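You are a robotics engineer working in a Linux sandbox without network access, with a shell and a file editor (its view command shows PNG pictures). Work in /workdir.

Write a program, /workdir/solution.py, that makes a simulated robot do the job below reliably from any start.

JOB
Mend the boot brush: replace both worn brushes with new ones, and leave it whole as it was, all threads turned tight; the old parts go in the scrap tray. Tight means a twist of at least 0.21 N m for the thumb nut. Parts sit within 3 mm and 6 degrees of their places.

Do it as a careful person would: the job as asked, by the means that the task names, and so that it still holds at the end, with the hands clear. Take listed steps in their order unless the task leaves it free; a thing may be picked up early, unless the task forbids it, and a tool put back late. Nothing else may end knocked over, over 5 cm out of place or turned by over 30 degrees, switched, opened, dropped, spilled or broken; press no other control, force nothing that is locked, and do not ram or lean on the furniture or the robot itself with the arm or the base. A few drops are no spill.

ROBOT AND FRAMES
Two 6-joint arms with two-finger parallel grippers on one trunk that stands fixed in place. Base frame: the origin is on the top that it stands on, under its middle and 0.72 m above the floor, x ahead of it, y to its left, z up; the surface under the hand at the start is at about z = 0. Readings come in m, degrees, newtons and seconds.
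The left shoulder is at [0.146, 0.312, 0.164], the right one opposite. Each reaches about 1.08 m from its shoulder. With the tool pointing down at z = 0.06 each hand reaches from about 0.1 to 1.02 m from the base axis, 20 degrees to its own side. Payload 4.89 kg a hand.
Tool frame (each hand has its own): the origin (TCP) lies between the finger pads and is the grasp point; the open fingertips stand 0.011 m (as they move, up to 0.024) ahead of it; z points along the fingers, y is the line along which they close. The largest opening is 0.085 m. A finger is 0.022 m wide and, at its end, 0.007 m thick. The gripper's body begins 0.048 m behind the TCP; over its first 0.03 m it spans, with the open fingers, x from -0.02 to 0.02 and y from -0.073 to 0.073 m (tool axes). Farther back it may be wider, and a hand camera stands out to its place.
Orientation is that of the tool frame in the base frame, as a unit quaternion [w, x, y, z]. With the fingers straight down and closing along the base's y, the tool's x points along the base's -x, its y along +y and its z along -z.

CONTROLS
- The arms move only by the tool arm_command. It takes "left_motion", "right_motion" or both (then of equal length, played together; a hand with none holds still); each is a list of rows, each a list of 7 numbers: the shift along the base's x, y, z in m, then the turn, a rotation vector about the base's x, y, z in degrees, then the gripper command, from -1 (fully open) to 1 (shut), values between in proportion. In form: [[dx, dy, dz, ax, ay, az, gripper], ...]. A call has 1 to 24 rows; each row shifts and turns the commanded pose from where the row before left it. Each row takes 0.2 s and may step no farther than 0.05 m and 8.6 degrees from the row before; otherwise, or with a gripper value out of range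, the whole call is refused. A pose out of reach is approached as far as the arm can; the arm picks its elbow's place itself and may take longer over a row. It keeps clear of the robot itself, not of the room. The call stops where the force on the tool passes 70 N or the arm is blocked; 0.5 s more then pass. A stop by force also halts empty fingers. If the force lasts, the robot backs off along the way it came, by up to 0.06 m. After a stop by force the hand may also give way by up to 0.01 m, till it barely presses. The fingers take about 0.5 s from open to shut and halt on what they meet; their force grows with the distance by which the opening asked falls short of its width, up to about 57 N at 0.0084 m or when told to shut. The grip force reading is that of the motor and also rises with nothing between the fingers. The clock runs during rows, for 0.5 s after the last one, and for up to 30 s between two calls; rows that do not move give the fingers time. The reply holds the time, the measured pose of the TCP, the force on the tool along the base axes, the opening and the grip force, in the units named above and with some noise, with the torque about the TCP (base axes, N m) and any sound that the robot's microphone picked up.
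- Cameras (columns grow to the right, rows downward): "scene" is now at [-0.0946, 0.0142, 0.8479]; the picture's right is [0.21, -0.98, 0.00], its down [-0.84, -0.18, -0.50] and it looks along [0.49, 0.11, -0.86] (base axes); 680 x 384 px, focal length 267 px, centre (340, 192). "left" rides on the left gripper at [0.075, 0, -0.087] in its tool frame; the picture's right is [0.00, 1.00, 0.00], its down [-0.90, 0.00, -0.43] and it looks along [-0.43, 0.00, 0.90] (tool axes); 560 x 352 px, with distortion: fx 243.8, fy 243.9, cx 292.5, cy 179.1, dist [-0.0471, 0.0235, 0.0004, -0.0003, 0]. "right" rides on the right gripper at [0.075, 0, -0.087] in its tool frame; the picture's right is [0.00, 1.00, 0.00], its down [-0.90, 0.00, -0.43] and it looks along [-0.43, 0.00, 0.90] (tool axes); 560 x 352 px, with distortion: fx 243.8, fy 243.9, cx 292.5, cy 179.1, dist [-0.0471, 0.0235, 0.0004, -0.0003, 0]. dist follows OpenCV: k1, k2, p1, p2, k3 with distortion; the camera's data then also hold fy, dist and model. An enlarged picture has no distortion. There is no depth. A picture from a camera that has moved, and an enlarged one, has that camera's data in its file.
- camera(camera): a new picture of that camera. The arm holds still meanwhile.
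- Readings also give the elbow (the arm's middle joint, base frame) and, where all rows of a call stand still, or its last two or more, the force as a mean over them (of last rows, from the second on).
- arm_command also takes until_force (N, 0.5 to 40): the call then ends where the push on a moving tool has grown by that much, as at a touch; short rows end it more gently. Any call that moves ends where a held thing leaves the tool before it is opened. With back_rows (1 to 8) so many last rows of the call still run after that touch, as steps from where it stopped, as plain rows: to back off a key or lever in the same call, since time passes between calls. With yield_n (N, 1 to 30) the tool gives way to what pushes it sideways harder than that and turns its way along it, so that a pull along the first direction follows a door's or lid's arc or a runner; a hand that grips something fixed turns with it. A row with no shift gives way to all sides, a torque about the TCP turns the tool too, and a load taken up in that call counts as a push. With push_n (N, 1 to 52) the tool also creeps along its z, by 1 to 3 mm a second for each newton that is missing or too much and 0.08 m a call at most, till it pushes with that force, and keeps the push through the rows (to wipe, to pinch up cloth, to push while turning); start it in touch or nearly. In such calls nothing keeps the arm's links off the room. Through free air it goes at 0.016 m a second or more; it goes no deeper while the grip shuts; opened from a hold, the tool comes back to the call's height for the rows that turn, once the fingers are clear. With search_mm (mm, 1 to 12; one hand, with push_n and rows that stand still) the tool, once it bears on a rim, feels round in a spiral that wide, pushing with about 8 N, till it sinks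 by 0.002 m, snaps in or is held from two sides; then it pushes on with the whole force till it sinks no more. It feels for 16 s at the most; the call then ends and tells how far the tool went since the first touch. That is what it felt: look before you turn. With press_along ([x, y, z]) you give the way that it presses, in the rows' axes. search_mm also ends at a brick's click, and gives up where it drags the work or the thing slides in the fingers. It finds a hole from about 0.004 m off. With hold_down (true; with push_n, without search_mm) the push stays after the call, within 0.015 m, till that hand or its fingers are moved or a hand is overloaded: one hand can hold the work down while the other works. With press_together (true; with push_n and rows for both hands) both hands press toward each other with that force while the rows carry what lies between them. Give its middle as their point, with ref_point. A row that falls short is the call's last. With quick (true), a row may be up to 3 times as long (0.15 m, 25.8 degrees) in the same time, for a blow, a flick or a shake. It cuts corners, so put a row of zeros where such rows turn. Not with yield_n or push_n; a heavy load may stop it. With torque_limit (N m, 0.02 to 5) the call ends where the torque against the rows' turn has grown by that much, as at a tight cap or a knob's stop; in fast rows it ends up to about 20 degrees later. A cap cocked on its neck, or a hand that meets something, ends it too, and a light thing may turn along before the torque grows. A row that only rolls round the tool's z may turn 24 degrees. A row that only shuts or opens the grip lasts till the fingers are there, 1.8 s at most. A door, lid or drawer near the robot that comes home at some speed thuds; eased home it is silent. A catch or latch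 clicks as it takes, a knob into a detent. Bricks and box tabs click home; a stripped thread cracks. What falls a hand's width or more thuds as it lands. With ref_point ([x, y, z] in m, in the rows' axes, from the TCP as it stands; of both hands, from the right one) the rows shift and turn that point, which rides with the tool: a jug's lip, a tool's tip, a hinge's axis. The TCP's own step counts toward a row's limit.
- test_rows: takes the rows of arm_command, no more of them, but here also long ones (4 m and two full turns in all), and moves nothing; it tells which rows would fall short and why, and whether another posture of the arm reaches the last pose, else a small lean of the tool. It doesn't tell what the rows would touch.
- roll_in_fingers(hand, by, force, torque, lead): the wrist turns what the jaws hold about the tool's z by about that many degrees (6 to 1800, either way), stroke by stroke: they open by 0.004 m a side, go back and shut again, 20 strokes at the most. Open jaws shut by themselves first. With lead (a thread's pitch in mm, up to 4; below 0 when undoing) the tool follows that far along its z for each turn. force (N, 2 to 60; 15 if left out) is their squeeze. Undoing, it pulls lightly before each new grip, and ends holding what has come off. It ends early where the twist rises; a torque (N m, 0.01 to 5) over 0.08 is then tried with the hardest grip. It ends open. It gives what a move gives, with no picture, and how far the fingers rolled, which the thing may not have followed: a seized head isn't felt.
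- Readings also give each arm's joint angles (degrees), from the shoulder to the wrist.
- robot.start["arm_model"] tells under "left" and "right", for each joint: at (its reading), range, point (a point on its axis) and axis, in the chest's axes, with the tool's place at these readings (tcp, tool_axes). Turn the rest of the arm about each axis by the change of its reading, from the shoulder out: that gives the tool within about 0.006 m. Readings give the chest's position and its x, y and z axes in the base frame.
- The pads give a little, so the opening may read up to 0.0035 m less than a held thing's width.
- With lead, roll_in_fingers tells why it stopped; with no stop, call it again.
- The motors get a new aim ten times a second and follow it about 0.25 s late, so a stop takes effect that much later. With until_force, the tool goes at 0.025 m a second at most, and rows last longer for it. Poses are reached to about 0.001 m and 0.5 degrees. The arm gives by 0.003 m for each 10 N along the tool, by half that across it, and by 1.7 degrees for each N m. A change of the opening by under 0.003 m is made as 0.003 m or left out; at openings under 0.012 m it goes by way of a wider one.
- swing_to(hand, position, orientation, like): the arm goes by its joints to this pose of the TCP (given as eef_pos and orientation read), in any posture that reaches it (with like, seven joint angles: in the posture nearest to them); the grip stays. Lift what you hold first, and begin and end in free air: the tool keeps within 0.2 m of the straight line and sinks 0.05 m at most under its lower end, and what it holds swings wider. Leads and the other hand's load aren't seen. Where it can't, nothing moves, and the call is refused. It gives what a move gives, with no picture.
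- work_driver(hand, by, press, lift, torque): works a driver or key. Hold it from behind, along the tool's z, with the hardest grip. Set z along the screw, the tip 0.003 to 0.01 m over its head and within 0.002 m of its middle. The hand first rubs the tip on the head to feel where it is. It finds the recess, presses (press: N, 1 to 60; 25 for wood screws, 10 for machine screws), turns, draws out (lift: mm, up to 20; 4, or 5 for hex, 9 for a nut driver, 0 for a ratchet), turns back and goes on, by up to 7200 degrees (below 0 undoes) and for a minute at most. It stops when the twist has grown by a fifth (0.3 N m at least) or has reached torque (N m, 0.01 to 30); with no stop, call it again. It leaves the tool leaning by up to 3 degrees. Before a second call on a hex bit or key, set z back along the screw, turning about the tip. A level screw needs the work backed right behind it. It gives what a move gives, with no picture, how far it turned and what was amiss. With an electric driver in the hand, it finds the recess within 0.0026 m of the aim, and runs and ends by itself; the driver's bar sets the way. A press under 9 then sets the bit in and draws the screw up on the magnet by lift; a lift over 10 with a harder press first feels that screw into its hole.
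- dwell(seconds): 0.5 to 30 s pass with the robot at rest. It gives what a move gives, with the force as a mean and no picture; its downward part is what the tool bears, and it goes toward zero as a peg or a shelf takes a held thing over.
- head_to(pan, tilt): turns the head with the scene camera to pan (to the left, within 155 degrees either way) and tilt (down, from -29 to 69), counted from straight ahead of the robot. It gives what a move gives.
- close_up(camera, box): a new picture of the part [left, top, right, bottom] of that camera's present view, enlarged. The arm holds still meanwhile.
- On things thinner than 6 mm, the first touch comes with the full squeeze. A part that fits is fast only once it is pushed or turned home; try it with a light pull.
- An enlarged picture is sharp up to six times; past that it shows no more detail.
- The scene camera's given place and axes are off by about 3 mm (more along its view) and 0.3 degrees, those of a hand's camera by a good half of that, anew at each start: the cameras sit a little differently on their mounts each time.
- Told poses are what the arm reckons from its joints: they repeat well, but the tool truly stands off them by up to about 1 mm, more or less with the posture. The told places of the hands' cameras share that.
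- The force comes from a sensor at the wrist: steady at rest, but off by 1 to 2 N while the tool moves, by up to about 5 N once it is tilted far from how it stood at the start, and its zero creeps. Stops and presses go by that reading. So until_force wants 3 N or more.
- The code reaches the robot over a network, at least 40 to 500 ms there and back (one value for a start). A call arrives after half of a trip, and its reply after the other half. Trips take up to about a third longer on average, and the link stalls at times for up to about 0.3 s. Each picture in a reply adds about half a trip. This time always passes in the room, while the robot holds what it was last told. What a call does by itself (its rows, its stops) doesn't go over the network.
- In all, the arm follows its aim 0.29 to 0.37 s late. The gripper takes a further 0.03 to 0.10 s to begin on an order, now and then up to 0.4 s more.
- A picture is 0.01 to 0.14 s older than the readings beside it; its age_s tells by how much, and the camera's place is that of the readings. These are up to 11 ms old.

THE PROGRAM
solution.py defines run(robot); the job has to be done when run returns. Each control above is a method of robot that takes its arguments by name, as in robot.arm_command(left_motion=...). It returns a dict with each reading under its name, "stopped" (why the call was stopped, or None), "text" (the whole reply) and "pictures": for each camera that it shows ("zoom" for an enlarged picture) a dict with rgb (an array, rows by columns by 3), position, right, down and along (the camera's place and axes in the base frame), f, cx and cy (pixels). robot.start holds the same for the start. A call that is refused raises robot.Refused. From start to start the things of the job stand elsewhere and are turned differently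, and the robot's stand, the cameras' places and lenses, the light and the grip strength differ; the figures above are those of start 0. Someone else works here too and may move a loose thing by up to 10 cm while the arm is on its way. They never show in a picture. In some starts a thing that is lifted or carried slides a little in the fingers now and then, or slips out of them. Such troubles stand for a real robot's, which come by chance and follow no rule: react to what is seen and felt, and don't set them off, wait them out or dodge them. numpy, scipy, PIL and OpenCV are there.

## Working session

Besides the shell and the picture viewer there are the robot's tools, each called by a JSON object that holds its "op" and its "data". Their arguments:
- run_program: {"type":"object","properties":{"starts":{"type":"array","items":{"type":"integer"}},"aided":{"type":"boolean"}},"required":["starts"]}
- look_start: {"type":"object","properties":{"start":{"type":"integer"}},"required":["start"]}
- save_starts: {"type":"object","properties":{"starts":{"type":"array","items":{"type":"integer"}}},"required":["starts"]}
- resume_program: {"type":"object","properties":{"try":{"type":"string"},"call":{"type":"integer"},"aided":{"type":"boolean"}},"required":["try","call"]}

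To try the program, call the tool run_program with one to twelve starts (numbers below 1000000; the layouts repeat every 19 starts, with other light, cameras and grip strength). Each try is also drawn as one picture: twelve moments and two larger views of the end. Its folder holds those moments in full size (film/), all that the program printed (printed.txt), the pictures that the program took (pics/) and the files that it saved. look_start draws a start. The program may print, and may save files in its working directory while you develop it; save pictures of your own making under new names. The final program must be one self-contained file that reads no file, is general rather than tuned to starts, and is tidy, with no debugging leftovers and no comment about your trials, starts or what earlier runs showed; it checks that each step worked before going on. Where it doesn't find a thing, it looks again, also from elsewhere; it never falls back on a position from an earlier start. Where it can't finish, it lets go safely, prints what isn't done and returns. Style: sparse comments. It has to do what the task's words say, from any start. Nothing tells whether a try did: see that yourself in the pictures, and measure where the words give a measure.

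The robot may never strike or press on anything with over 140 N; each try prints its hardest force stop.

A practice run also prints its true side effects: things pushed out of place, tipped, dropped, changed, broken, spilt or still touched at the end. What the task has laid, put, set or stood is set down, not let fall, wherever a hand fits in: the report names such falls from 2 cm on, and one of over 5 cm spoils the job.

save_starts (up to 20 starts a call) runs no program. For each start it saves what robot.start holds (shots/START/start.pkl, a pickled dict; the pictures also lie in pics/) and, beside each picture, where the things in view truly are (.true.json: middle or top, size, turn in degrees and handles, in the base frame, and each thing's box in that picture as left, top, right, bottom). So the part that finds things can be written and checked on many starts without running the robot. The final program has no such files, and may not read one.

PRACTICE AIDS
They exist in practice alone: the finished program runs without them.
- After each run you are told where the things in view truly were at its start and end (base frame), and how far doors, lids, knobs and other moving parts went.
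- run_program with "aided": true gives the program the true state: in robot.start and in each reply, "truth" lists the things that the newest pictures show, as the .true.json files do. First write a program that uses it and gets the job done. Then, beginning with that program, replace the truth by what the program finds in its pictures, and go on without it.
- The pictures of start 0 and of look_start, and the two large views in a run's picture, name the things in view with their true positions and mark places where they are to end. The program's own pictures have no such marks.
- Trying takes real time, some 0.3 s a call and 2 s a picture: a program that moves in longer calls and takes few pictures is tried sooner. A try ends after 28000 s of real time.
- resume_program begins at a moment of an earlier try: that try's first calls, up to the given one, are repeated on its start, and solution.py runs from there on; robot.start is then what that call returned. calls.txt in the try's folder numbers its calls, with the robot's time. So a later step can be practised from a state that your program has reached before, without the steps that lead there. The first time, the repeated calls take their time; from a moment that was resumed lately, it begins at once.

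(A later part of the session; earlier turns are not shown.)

```bash
cd /workdir && cat > dev/lg <<'E'
#!/bin/bash
# lg run pattern nth lines
awk -v p="$2" -v n="${3:-1}" -v L="${4:-40}" '$0~p{c++; if(c==n)on=1} on&&k++<L' runs/$1/log.txt | sed "s/ F \[/ F[/; s/, /,/g; s/  */ /g; s/|[ 0-9]*|/|/; s/\[ /[/g; s/ \]/]/g; s/'until_force': /uf/; s/'torque_limit': /tl/; s/stopped in row/stop/; s/(left hand): the force on the tool changed.*/ touch/; s/(left hand): the torque.*/ torque/" | cut -c1-${W:-175}
E
chmod +x dev/lg; dev/lg 014_start13 ' tighten ' 1 24; echo; dev/lg 014_start13 ' screw_on ' 2 62
```

```text
[1101.2|c557] tighten thumb nut#5
[1101.2|c557] approach thumb nut#5
[1101.2|c558] > 1 [315.3 306.1 174.5][-0.4 0.8 -35.6]v j -40.0 F[-0.5,1.0,-0.2] M [-0.16,-0.08,-0.01] w 0.0429 0.1 
[1102.6|c558] travel [315.1 114.3 175.4][0. -0.1 11.7]v
[1102.6|c559] > 7 [314.6 113.8 175.][0.3 -0.1 11.6]v j 42.3 F[-0.2,1.2,0.6] M [-0.17,-0.02,-0.01] w 0.0429 0.1 
[1104.7|c559] observe thumb nut#5
[1104.7|c560] FIT111 v[108] thumb nut [315.6 113.7 111.5][0.1 0.1 -3.4] val 1.17 e 0.78 l 0.79 err [0.6 -0.3 0.5] yaw 27.0 tilt 0
[1104.7|c560] close_on thumb nut#5 [315.7 113.7 130.5][0.1 0.1 11.6]v
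[1104.7|c561] > 1 [316.1 114.1 165.9][0.1 -0. 11.5]v j 42.0 F[-0.6,0.5,0.5] M [-0.08,-0.08,0.02] w 0.0429 0.1 
[1106.0|c562] > 9 {uf8} [315.8 113.4 130.7][0.1 -0. 11.5]v j 42.1 F[-0.6,1.1,0.7] M [-0.16,-0.09,0.0] w 0.0429 0.0 
[1108.5|c563] > 1 [316. 114.2 130.7][0.2 -0. 11.5]v j 42.1 F[-1.0,4.0,1.0] M [0.09,-0.05,0.0] w 0.0299 45.6 
[1110.1|c564] > 24 {tl0.42} [315.6 113.1 130.5][-0.1 0.2 -28.2]v j 2.3 F[-0.3,1.5,0.1] M [-0.34,-0.01,-0.31] w 0.0299 46.2 ['stop 23  torque
[1117.1|c565] > 0 {'seconds': 0.5} [315.6 113.2 130.4][-0.1 0.2 -27.8]v j 2.8 F[-0.1,1.0,0.1] M [-0.32,0.01,-0.23] w 0.0299 46.0 
[1117.1|c566] > 24 {tl0.42} [315.1 112.6 130.3][-0.3 0.1 -58.8]v j -28.3 F[-0.6,0.6,0.4] M [-0.14,-0.11,-0.07] w 0.0289 41.3 ['stop 19  torque
[1123.8|c567] > 0 {'seconds': 0.5} [315.1 112.6 130.3][-0.3 -0. -58.6]v j -27.9 F[-0.7,1.1,1.0] M [-0.24,0.17,0.06] w 0.0289 41.1 
[1123.8|c568] > 24 {tl0.42} [315.4 112.5 130.3][-0.3 -0. -59.2]v j -28.6 F[-0.1,0.6,0.5] M [-0.12,-0.05,-0.2] w 0.0289 40.7 ['stop 5  torque
[1126.3|c569] > 0 {'seconds': 0.5} [315.4 112.5 130.2][-0.3 -0. -58.8]v j -28.3 F[-1.2,1.4,2.7] M [-0.19,0.16,-0.15] w 0.0289 41.2 
[1126.3|c570] > 24 {tl0.42} [315.4 112.5 130.2][-0.3 -0. -59.7]v j -29.1 F[-0.6,0.7,0.2] M [-0.12,-0.14,-0.19] w 0.0289 40.9 ['stop 5  torque
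[1128.8|c571] > 0 {'seconds': 0.5} [315.4 112.5 130.2][-0.3 -0. -59.2]v j -28.7 F[0.7,-0.1,0.1] M [-0.13,-0.33,0.09] w 0.0289 41.2 
[1128.8|c572] > 24 {tl0.42} [315.4 112.5 130.1][-0.3 -0. -60.1]v j -29.5 F[-0.4,0.7,0.1] M [-0.12,-0.14,-0.19] w 0.0289 41.2 ['stop 5  torque
[1131.3|c573] > 0 {'seconds': 0.5} [315.4 112.5 130.1][-0.3 -0. -59.6]v j -29.1 F[0.9,0.5,-0.1] M [-0.25,-0.16,0.1] w 0.0289 40.8 
[1131.3|c573] release
[1131.3|c574] > 1 [315.4 112.5 130.][-0.3 -0. -59.6]v j -29.1 F[-0.8,0.8,0.0] M [-0.13,-0.12,0.0] w 0.0387 0.1 
[1133.4|c575] > 2 [314.9 112.7 175.2][-0.3 -0. -59.6]v j -29.1 F[-0.5,1.0,-0.3] M [-0.15,-0.08,-0.01] w 0.0387 0.0 

[786.6|c424] screw_on thumb nut#7
[786.6|c424] thread_on thumb nut#7 0.0075
[786.6|c424] seats thumb nut#7
[786.6|c424] fetch thumb nut#7 .
[786.6|c424] approach thumb nut#7 .
[786.6|c425] > 1 [313.7 114.3 175.1][-0.3 1. -44.9]v j -14.3 F[-0.7,0.7,-0.4] M [-0.11,-0.11,-0.01] w 0.0429 0.1 
[788.1|c425] travel [261.4 -27.9 81.5][-0. 0.1 -78.1]v
[788.1|c426] > 5 [261.5 -28.2 174.5][0.3 0.4 -78.]v j -27.8 F[-1.0,1.5,0.0] M [-0.22,-0.14,0.0] w 0.0429 0.1 
[789.8|c427] > 3 [261.4 -27.6 81.3][0. 0. -77.9]v j -28.0 F[-0.7,1.0,-0.1] M [-0.15,-0.11,0.01] w 0.0429 0.1 
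[791.1|c427] observe thumb nut#7
[791.1|c428] FIT91 v[88] thumb nut [261.7 -27.5 17.5][0.1 -0. 86.8] val 1.19 e 0.84 l 0.71 err [0.7 0.5 0.5] yaw -33.0 tilt 0
[791.1|c428] close_on thumb nut#7 [261.7 -27.5 36.5][-0. 0.1 -78.2]v
[791.1|c429] > 1 [261.7 -27.6 72.2][0. 0. -77.9]v j -28.0 F[-0.9,0.5,0.0] M [-0.07,-0.14,0.01] w 0.0429 0.0 
[792.4|c430] > 9 {uf8} [262.1 -27.7 36.4][0. 0. -77.9]v j -28.0 F[-0.5,0.8,0.6] M [-0.11,-0.07,0.01] w 0.0429 0.0 
[794.9|c431] > 1 [262.2 -27.6 36.5][0. 0. -78.]v j -28.1 F[-0.9,1.5,0.4] M [-0.16,-0.1,0.01] w 0.0296 45.7 
[796.0|c431] lift thumb nut#7
[796.0|c432] > 4 {uf15} [262.2 -27.4 51.5][0.2 -0. -78.]v j -28.1 F[-1.0,1.1,-0.7] M [-0.14,-0.15,-0.01] w 0.0296 45.8 
[797.4|c432] seats thumb nut#7
[797.4|c432] nearest .
[797.4|c432] sight_studs [432. 304.5 111.][0. 0. 149.5]
[797.4|c432] sight_stud [432. 304.5 116.] [432.3 305. 130.][0. -0.1 -15.3]v
[797.4|c432] travel [503. 285.1 178.9][0. -0.1 -15.3]v
[797.4|c433] > 4 [261.5 -26.9 179.3][0. 0. -78.]v j -28.1 F[-1.0,1.1,-0.9] M [-0.15,-0.15,0.0] w 0.0296 45.4 
[798.9|c434] > 10 [503.2 286.2 178.9][-0.2 0.3 -15.4]v j -15.4 F[-0.5,0.9,-0.5] M [-0.13,-0.1,0.01] w 0.0296 45.8 
[801.6|c435] FIT92 v[89] stud [432. 304.8 116.][-0. 0. -0.] val 1.17 e 0.67 l 1.00 
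[801.6|c435] seats thumb nut#7
[801.6|c435] nearest .
[801.6|c435] bring [432. 304.8 111.][0. 0. 149.5] 0.02
[801.6|c435] travel [432.2 305.2 170.][0. -0.1 -15.3]v
[801.6|c436] > 2 [432.2 305.5 178.6][0. -0.1 -15.5]v j -18.5 F[-0.6,0.8,-0.7] M [-0.12,-0.09,0.0] w 0.0296 45.4 
[803.0|c437] > 1 [432.5 305.4 169.5][0. -0.1 -15.4]v j -18.5 F[-0.6,0.8,-0.3] M [-0.12,-0.07,0.01] w 0.0296 45.6 
[803.8|c437] check_hold
[803.8|c438] FIT93 v[90] thumb nut [434.1 305.6 150.3][-0.9 -1.6 148.5] val 1.04 e 0.81 l 0.47 err [1.1 -0.4 -0.7] yaw 28.0 tilt 2
[803.8|c439] > 1 [430.1 305.4 151.5][-1.3 -1.2 -14.3]v j -18.4 F[-0.8,1.2,-0.4] M [-0.17,-0.12,0.01] w 0.0296 46.1 
[805.1|c439] check_hold
[805.1|c440] FIT94 v[91] thumb nut [431.9 304.9 132.][-0.1 -0.2 149.4] val 1.03 e 0.80 l 0.45 err [0.9 -0.1 0.] yaw 29.0 tilt 0
[805.1|c441] > 9 {uf5} [430.3 305.4 140.4][-1.3 -1.2 -14.3]v j -18.4 F[-0.9,0.8,0.0] M [-0.13,-0.13,0.01] w 0.0296 45.6 
[808.0|c442] > 3 {uf5} [429.7 305.6 137.6][-1.2 -1.1 -14.4]v j -18.5 F[-0.3,1.1,-2.4] M [-0.15,-0.07,0.02] w 0.0296 46.4 ["stop 3  touch
[809.2|c442] release
[809.2|c443] > 1 [429.8 305.6 137.6][-1.3 -1.2 -14.3]v j -18.5 F[-0.9,0.8,0.2] M [-0.12,-0.14,0.0] w 0.0385 0.0 
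[810.3|c444] > 2 [428.8 306.7 183.][-1.3 -1.2 -14.3]v j -18.6 F[-0.9,1.1,-0.3] M [-0.16,-0.12,-0.01] w 0.0385 0.1 
[811.4|c444] run_down thumb nut#7
[811.4|c444] approach thumb nut#7
[811.4|c445] > 1 [428.6 306.5 183.1][-1.2 -1.1 -14.4]v j -18.6 F[-0.7,0.8,-0.1] M [-0.12,-0.1,-0.01] w 0.0432 0.0 
[812.5|c445] travel [431.7 304.8 182.1][-0.2 -0.3 164.4]v
[812.5|c446] > 23 [431.1 303.8 182.8][0. -0.3 164.5]v j 161.8 F[-0.8,0.9,-0.4] M [-0.12,-0.1,0.0] w 0.0432 0.2 
[817.8|c446] observe thumb nut#7
[817.8|c447] FIT95 v[92] thumb nut [431.6 305.2 118.4][-0.2 -0.3 148.5] val 1.11 e 0.78 l 0.67 err [1.6 0.2 0.4] yaw 29.0 tilt 0
[817.8|c447] close_on thumb nut#7 [432. 304.8 137.4][-0.3 -0.3 163.5]v
[817.8|c448] > 1 [431.8 303.9 172.2][0. -0.3 163.9]v j 161.2 F[-1.0,0.9,0.1] M [-0.13,-0.14,0.0] w 0.0432 0.1 
[819.1|c449] > 9 {uf8} [432. 304.4 137.4][-0.5 -0.5 163.5]v j 161.0 F[-0.6,0.9,0.2] M [-0.13,-0.09,0.0] w 0.0432 0.2 
[821.6|c450] > 1 [431.9 304.6 137.7][-0.5 -0.5 163.5]v j 161.0 F[-0.9,1.4,0.8] M [-0.1,-0.07,0.01] w 0.0296 46.2 
[823.3|c451] > 16 {tl0.1} [430. 304.8 136.2][-1. -0.2 -165.4]v j -167.7 F[-8.0,4.3,2.0] M [-0.13,0.06,0.03] w 0.0289 16.3 
[828.3|c452] > 17 [432.1 304.2 136.4][-0.5 -0.4 164.6]v j 162.2 F[-0.8,1.0,0.4] M [-0.14,-0.12,0.0] w 0.04 0.0 
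[833.1|c453] > 17 {tl0.1} [431.8 305.2 134.7][-0.7 -0.1 -165.6]v j -168.1 F[-0.8,6.4,-0.2] M [0.02,-0.23,0.02] w 0.0283 17.4 
[838.8|c454] > 17 [431.8 304.1 135.3][-0.3 -0.3 164.7]v j 162.1 F[-0.8,0.9,0.0] M [-0.13,-0.12,0.0] w 0.0411 0.0 
[843.5|c455] > 17 {tl0.1} [432. 305.1 133.9][-0.7 -0.3 -165.9]v j -168.5 F[-1.1,5.5,-0.2] M [0.01,-0.22,0.02] w 0.0283 17.2 
[849.1|c456] > 17 [432. 304.4 134.][-0.1 -0.4 164.5]v j 161.8 F[-0.9,0.6,0.1] M [-0.08,-0.13,0.0] w 0.0411 0.1 
[853.8|c457] > 17 {tl0.1} [431.6 305. 132.5][-0.6 -0.2 -165.6]v j -168.2 F[-0.3,2.9,0.0] M [0.03,-0.15,0.02] w 0.0283 17.0 
[859.1|c458] > 17 [431.9 304.3 133.3][-0.1 -0.7 164.4]v j 161.8 F[-0.9,1.0,0.1] M [-0.16,-0.13,-0.01] w 0.04 0.1 
[863.4|c459] > 17 {tl0.1} [432.1 305. 131.7][-0.9 -0.5 -165.3]v j -167.7 F[-0.9,2.7,0.1] M [0.01,-0.19,0.03] w 0.0283 16.8 
[868.6|c460] > 17 [431.2 304.4 131.6][-0.3 -1.1 164.9]v j 162.6 F[-0.6,0.9,0.2] M [-0.14,-0.1,0.0] w 0.04 0.1 
```

```bash
cd /workdir && W=230 dev/lg 014_start0 'put_on clamp' 1 75
```

```text
[737.1|c333] put_on clamp#0
[737.1|c333] thread_on clamp#0
[737.1|c333] seats clamp#0
[737.1|c333] fetch clamp#0 .
[737.1|c333] approach clamp#0 .
[737.1|c334] > 1 [372.1 293.4 136.2][-0.2 1.1 -0.1]v j -1.6 F[0.3,0.0,-0.1] M [-0.01,0.02,-0.02] w 0.0419 0.0 
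[739.4|c334] travel [420.1 -128.9 78.1][-0.1 0.5 -179.8]v
[739.4|c335] > 1 [372. 293.6 156.2][-0.2 1.1 -0.1]v j -1.6 F[-0.2,0.0,-0.2] M [-0.01,-0.05,-0.04] w 0.0419 0.0 
[740.7|c336] > 24 [415. -81.5 156.][0.2 0.4 -162.1]v j -119.8 F[-0.2,0.3,0.0] M [-0.06,-0.03,-0.02] w 0.0419 0.0 
[746.4|c337] > 3 [420.8 -127.7 156.5][-0.1 0.3 -179.7]v j -134.7 F[0.1,0.2,-0.1] M [-0.05,-0.02,-0.02] w 0.0419 0.0 
[748.0|c338] > 2 [421.1 -128. 78.2][0. 0.3 -179.5]v j -134.7 F[-0.1,0.5,0.1] M [-0.09,-0.03,-0.01] w 0.0419 0.2 
[749.4|c338] observe clamp#0
[749.4|c339] FIT71 v[68] clamp frame [397.4 -32.6 15.][0.1 -0.5 0.2] val 1.12 e 0.76 l 0.73 err [-0.6 1.4 0.1] yaw -90.0 tilt 0
[749.4|c339] close_on clamp#0 [420.5 -128.6 33.][-0.1 0.5 -179.8]v
[749.4|c340] > 1 [421. -127.8 67.7][0. 0.3 -179.5]v j -134.7 F[0.6,0.3,0.5] M [-0.06,0.08,0.01] w 0.0419 0.0 
[751.4|c341] > 9 {uf8} [420.3 -128.1 32.9][-0.1 0.8 179.9]v j -135.0 F[0.2,0.1,0.1] M [-0.04,0.02,-0.02] w 0.0419 0.1 
[754.2|c342] > 1 [420.3 -128.1 33.2][-0. 0.9 179.9]v j -135.0 F[-0.8,0.2,1.1] M [-0.15,-0.17,0.02] w 0.0282 56.6 
[755.6|c342] lift clamp#0
[755.6|c343] > 4 {uf15} [421.2 -128. 48.3][0.1 0.7 179.9]v j -135.1 F[-0.5,0.4,-2.0] M [-0.28,-0.08,-0.03] w 0.0282 56.8 
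[757.4|c343] seats clamp#0
[757.4|c343] nearest .
[757.4|c343] sight_studs [369.1 211.6 97.][0. 0. 0.1]
[757.4|c343] sight_stud [427.2 115.7 116.] [392. 116.2 115.2][0.1 0.4 179.8]v
[757.4|c343] travel [352.2 146.6 178.1][0.1 0.4 179.8]v
[757.4|c344] > 4 [420.4 -127.9 177.9][-0. 0.7 179.9]v j -135.1 F[0.7,-0.3,-2.2] M [-0.17,0.08,-0.04] w 0.0282 57.0 
[759.2|c345] > 8 [352.4 147.3 177.9][0.3 0.5 179.8]v j -157.0 F[-0.2,-0.1,-2.4] M [-0.18,-0.03,-0.03] w 0.0282 57.0 
[761.7|c346] FIT72 v[69] stud [426.7 115.3 116.][-0. 0. -0.] val 1.15 e 0.65 l 1.00 
[761.7|c346] sight_stud [311.2 115.6 116.] [392. 116.2 115.2][0.1 0.4 179.8]v
[761.7|c346] travel [236.2 146.4 178.1][0.1 0.4 179.8]v
[761.7|c347] > 3 [236.2 147.5 178.4][0.1 0.6 179.9]v j -147.2 F[0.9,0.2,-1.5] M [-0.24,0.11,-0.03] w 0.0282 56.5 
[764.0|c348] FIT73 v[70] stud [310.9 115. 116.][-0. 0. -0.] val 1.19 e 0.69 l 1.00 
[764.0|c348] seats clamp#0
[764.0|c348] nearest .
[764.0|c348] bring [368.6 211.2 97.][0. 0. 0.1] 0.032
[764.0|c348] travel [391.6 115.7 167.2][0.1 0.4 179.8]v
[764.0|c349] > 4 [392.6 115.8 177.5][-0. 0.6 179.8]v j -155.0 F[-0.5,0.3,-2.2] M [-0.26,-0.06,-0.02] w 0.0282 57.3 
[766.6|c350] > 1 [392.1 115.7 166.9][-0. 0.6 179.8]v j -154.9 F[-0.2,0.2,-1.3] M [-0.26,-0.02,-0.01] w 0.0282 56.7 
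[767.8|c350] check_hold
[767.8|c351] FIT74 v[71] clamp frame [369.7 212.4 140.5][-1.8 -0.1 -0.2] val 1.21 e 0.74 l 0.94 err [-0.3 0.4 0.5] yaw -90.0 tilt 2
[767.8|c352] > 1 [391.4 114.4 152.7][-1.6 0.1 -179.7]v j -153.4 F[0.4,0.6,-1.5] M [-0.3,0.03,-0.02] w 0.0282 56.6 
[769.8|c352] check_hold
[769.8|c353] FIT75 v[72] clamp frame [367.6 211.5 129.4][-0.3 0.3 0.2] val 1.23 e 0.76 l 0.94 err [-0.4 0.5 0.4] yaw -90.0 tilt 1
[769.8|c354] > 1 [392.2 114.1 151.8][-1.8 0.6 -179.7]v j -153.3 F[-0.1,0.2,-1.8] M [-0.25,-0.03,-0.04] w 0.0282 57.3 
[771.8|c354] check_hold
[771.8|c355] FIT76 v[73] clamp frame [368.9 211.7 128.8][-0.1 -0.1 0.3] val 1.24 e 0.77 l 0.95 err [-0.1 0.8 0.8] yaw -90.0 tilt 1
[771.8|c356] > 1 [392.3 113.1 151.9][-2.1 0.3 179.8]v j -153.6 F[0.0,0.0,-1.7] M [-0.23,0.0,-0.04] w 0.0282 56.3 
[773.8|c356] check_hold
[773.8|c357] FIT77 v[74] clamp frame [369.8 210.8 129.3][0.1 0.1 -0.3] val 1.26 e 0.78 l 0.95 err [-0.2 0.8 0.3] yaw -90.0 tilt 1
[773.8|c358] > 1 [391.2 113.8 151.5][-1.6 0.3 -179.7]v j -153.3 F[0.3,0.6,-1.4] M [-0.3,0.05,-0.02] w 0.0282 57.0 
[775.8|c359] > 9 {uf5} [391.4 113.2 141.3][-1.7 0.3 -179.8]v j -153.3 F[0.7,0.3,-2.2] M [-0.25,0.06,-0.04] w 0.0282 57.0 
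[778.6|c360] > 13 {uf5} [391.5 113.7 120.7][-2.5 0.5 -179.7]v j -152.8 F[0.0,0.6,-1.3] M [-0.18,-0.02,0.02] w 0.0282 56.4 ["stop 13  touch
[782.2|c360] release
[782.2|c361] > 1 [391.6 113.8 120.9][-2.1 0.6 -179.7]v j -153.1 F[0.0,0.5,-0.1] M [-0.08,-0.02,-0.02] w 0.0384 0.1 
[783.6|c362] > 2 [390.7 112.4 165.5][-2.1 0.6 -179.7]v j -152.9 F[0.3,0.0,-0.5] M [0.0,0.05,-0.04] w 0.0384 0.0 
[785.0|c362] observe clamp#0
[785.0|c363] FIT78 v[75] clamp frame [368.3 211.7 103.5][3.6 -0.5 0.3] val 1.16 e 0.72 l 0.87 err [0.3 0.7 -0.4] yaw -90.0 tilt 3
[785.0|c363] seats clamp#0
[785.0|c363] !! Trouble("the clamp doesn't lie on its seat")
[785.0|c363] let_go
[785.0|c363] rise
[785.0|c364] > 2 [390.3 111.9 220.][-2.1 0.6 -179.7]v j -152.8 F[0.6,0.6,-0.7] M [-0.11,0.07,-0.04] w 0.0384 0.1 
[787.1|c364] survey
[787.1|c364] overview 0
[787.1|c364] travel [410.6 399.2 396.1][0. 15. 0.]v
[787.1|c365] > 5 [390.3 112.2 395.2][-2.1 0.7 -179.7]v j -152.8 F[0.3,0.4,0.1] M [-0.07,0.03,-0.03] w 0.0384 0.0 
[789.2|c366] > 23 [411.1 399.8 396.][0.1 14.9 0.1]v j -15.3 F[0.4,-0.2,0.1] M [0.0,0.03,-0.05] w 0.0384 0.1 
[794.7|c367] travel [410.6 -120.8 396.1][0. 15. 0.]v
[794.7|c368] > 14 [411.5 -120.9 395.7][0. 14.7 0.]v j 40.4 F[0.2,1.0,0.0] M [-0.17,0.01,0.02] w 0.0384 0.1 
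[799.4|c369] find_layout .
[799.4|c369] FIT79 v[76,77] frame [369.7 209.3 9.][0. 0. 0.2] val 0.54 e 0.35 l 0.38 
[799.4|c369] overview 1
[799.4|c369] travel [470.6 499.2 446.1][0. 15. 0.]v
[799.4|c370] > 2 [411.5 -121. 445.8][-0.1 14.6 -0.]v j 40.4 F[0.3,-0.4,-0.6] M [0.02,0.05,-0.05] w 0.0384 0.0 
[802.1|c371] > 16 [470.9 500. 445.7][-0. 15.3 -0.2]v j -25.1 F[0.4,-1.0,-0.5] M [0.09,0.04,-0.06] w 0.0384 0.1 
[806.5|c372] travel [470.6 -20.8 446.1][0. 15. 0.]v
```

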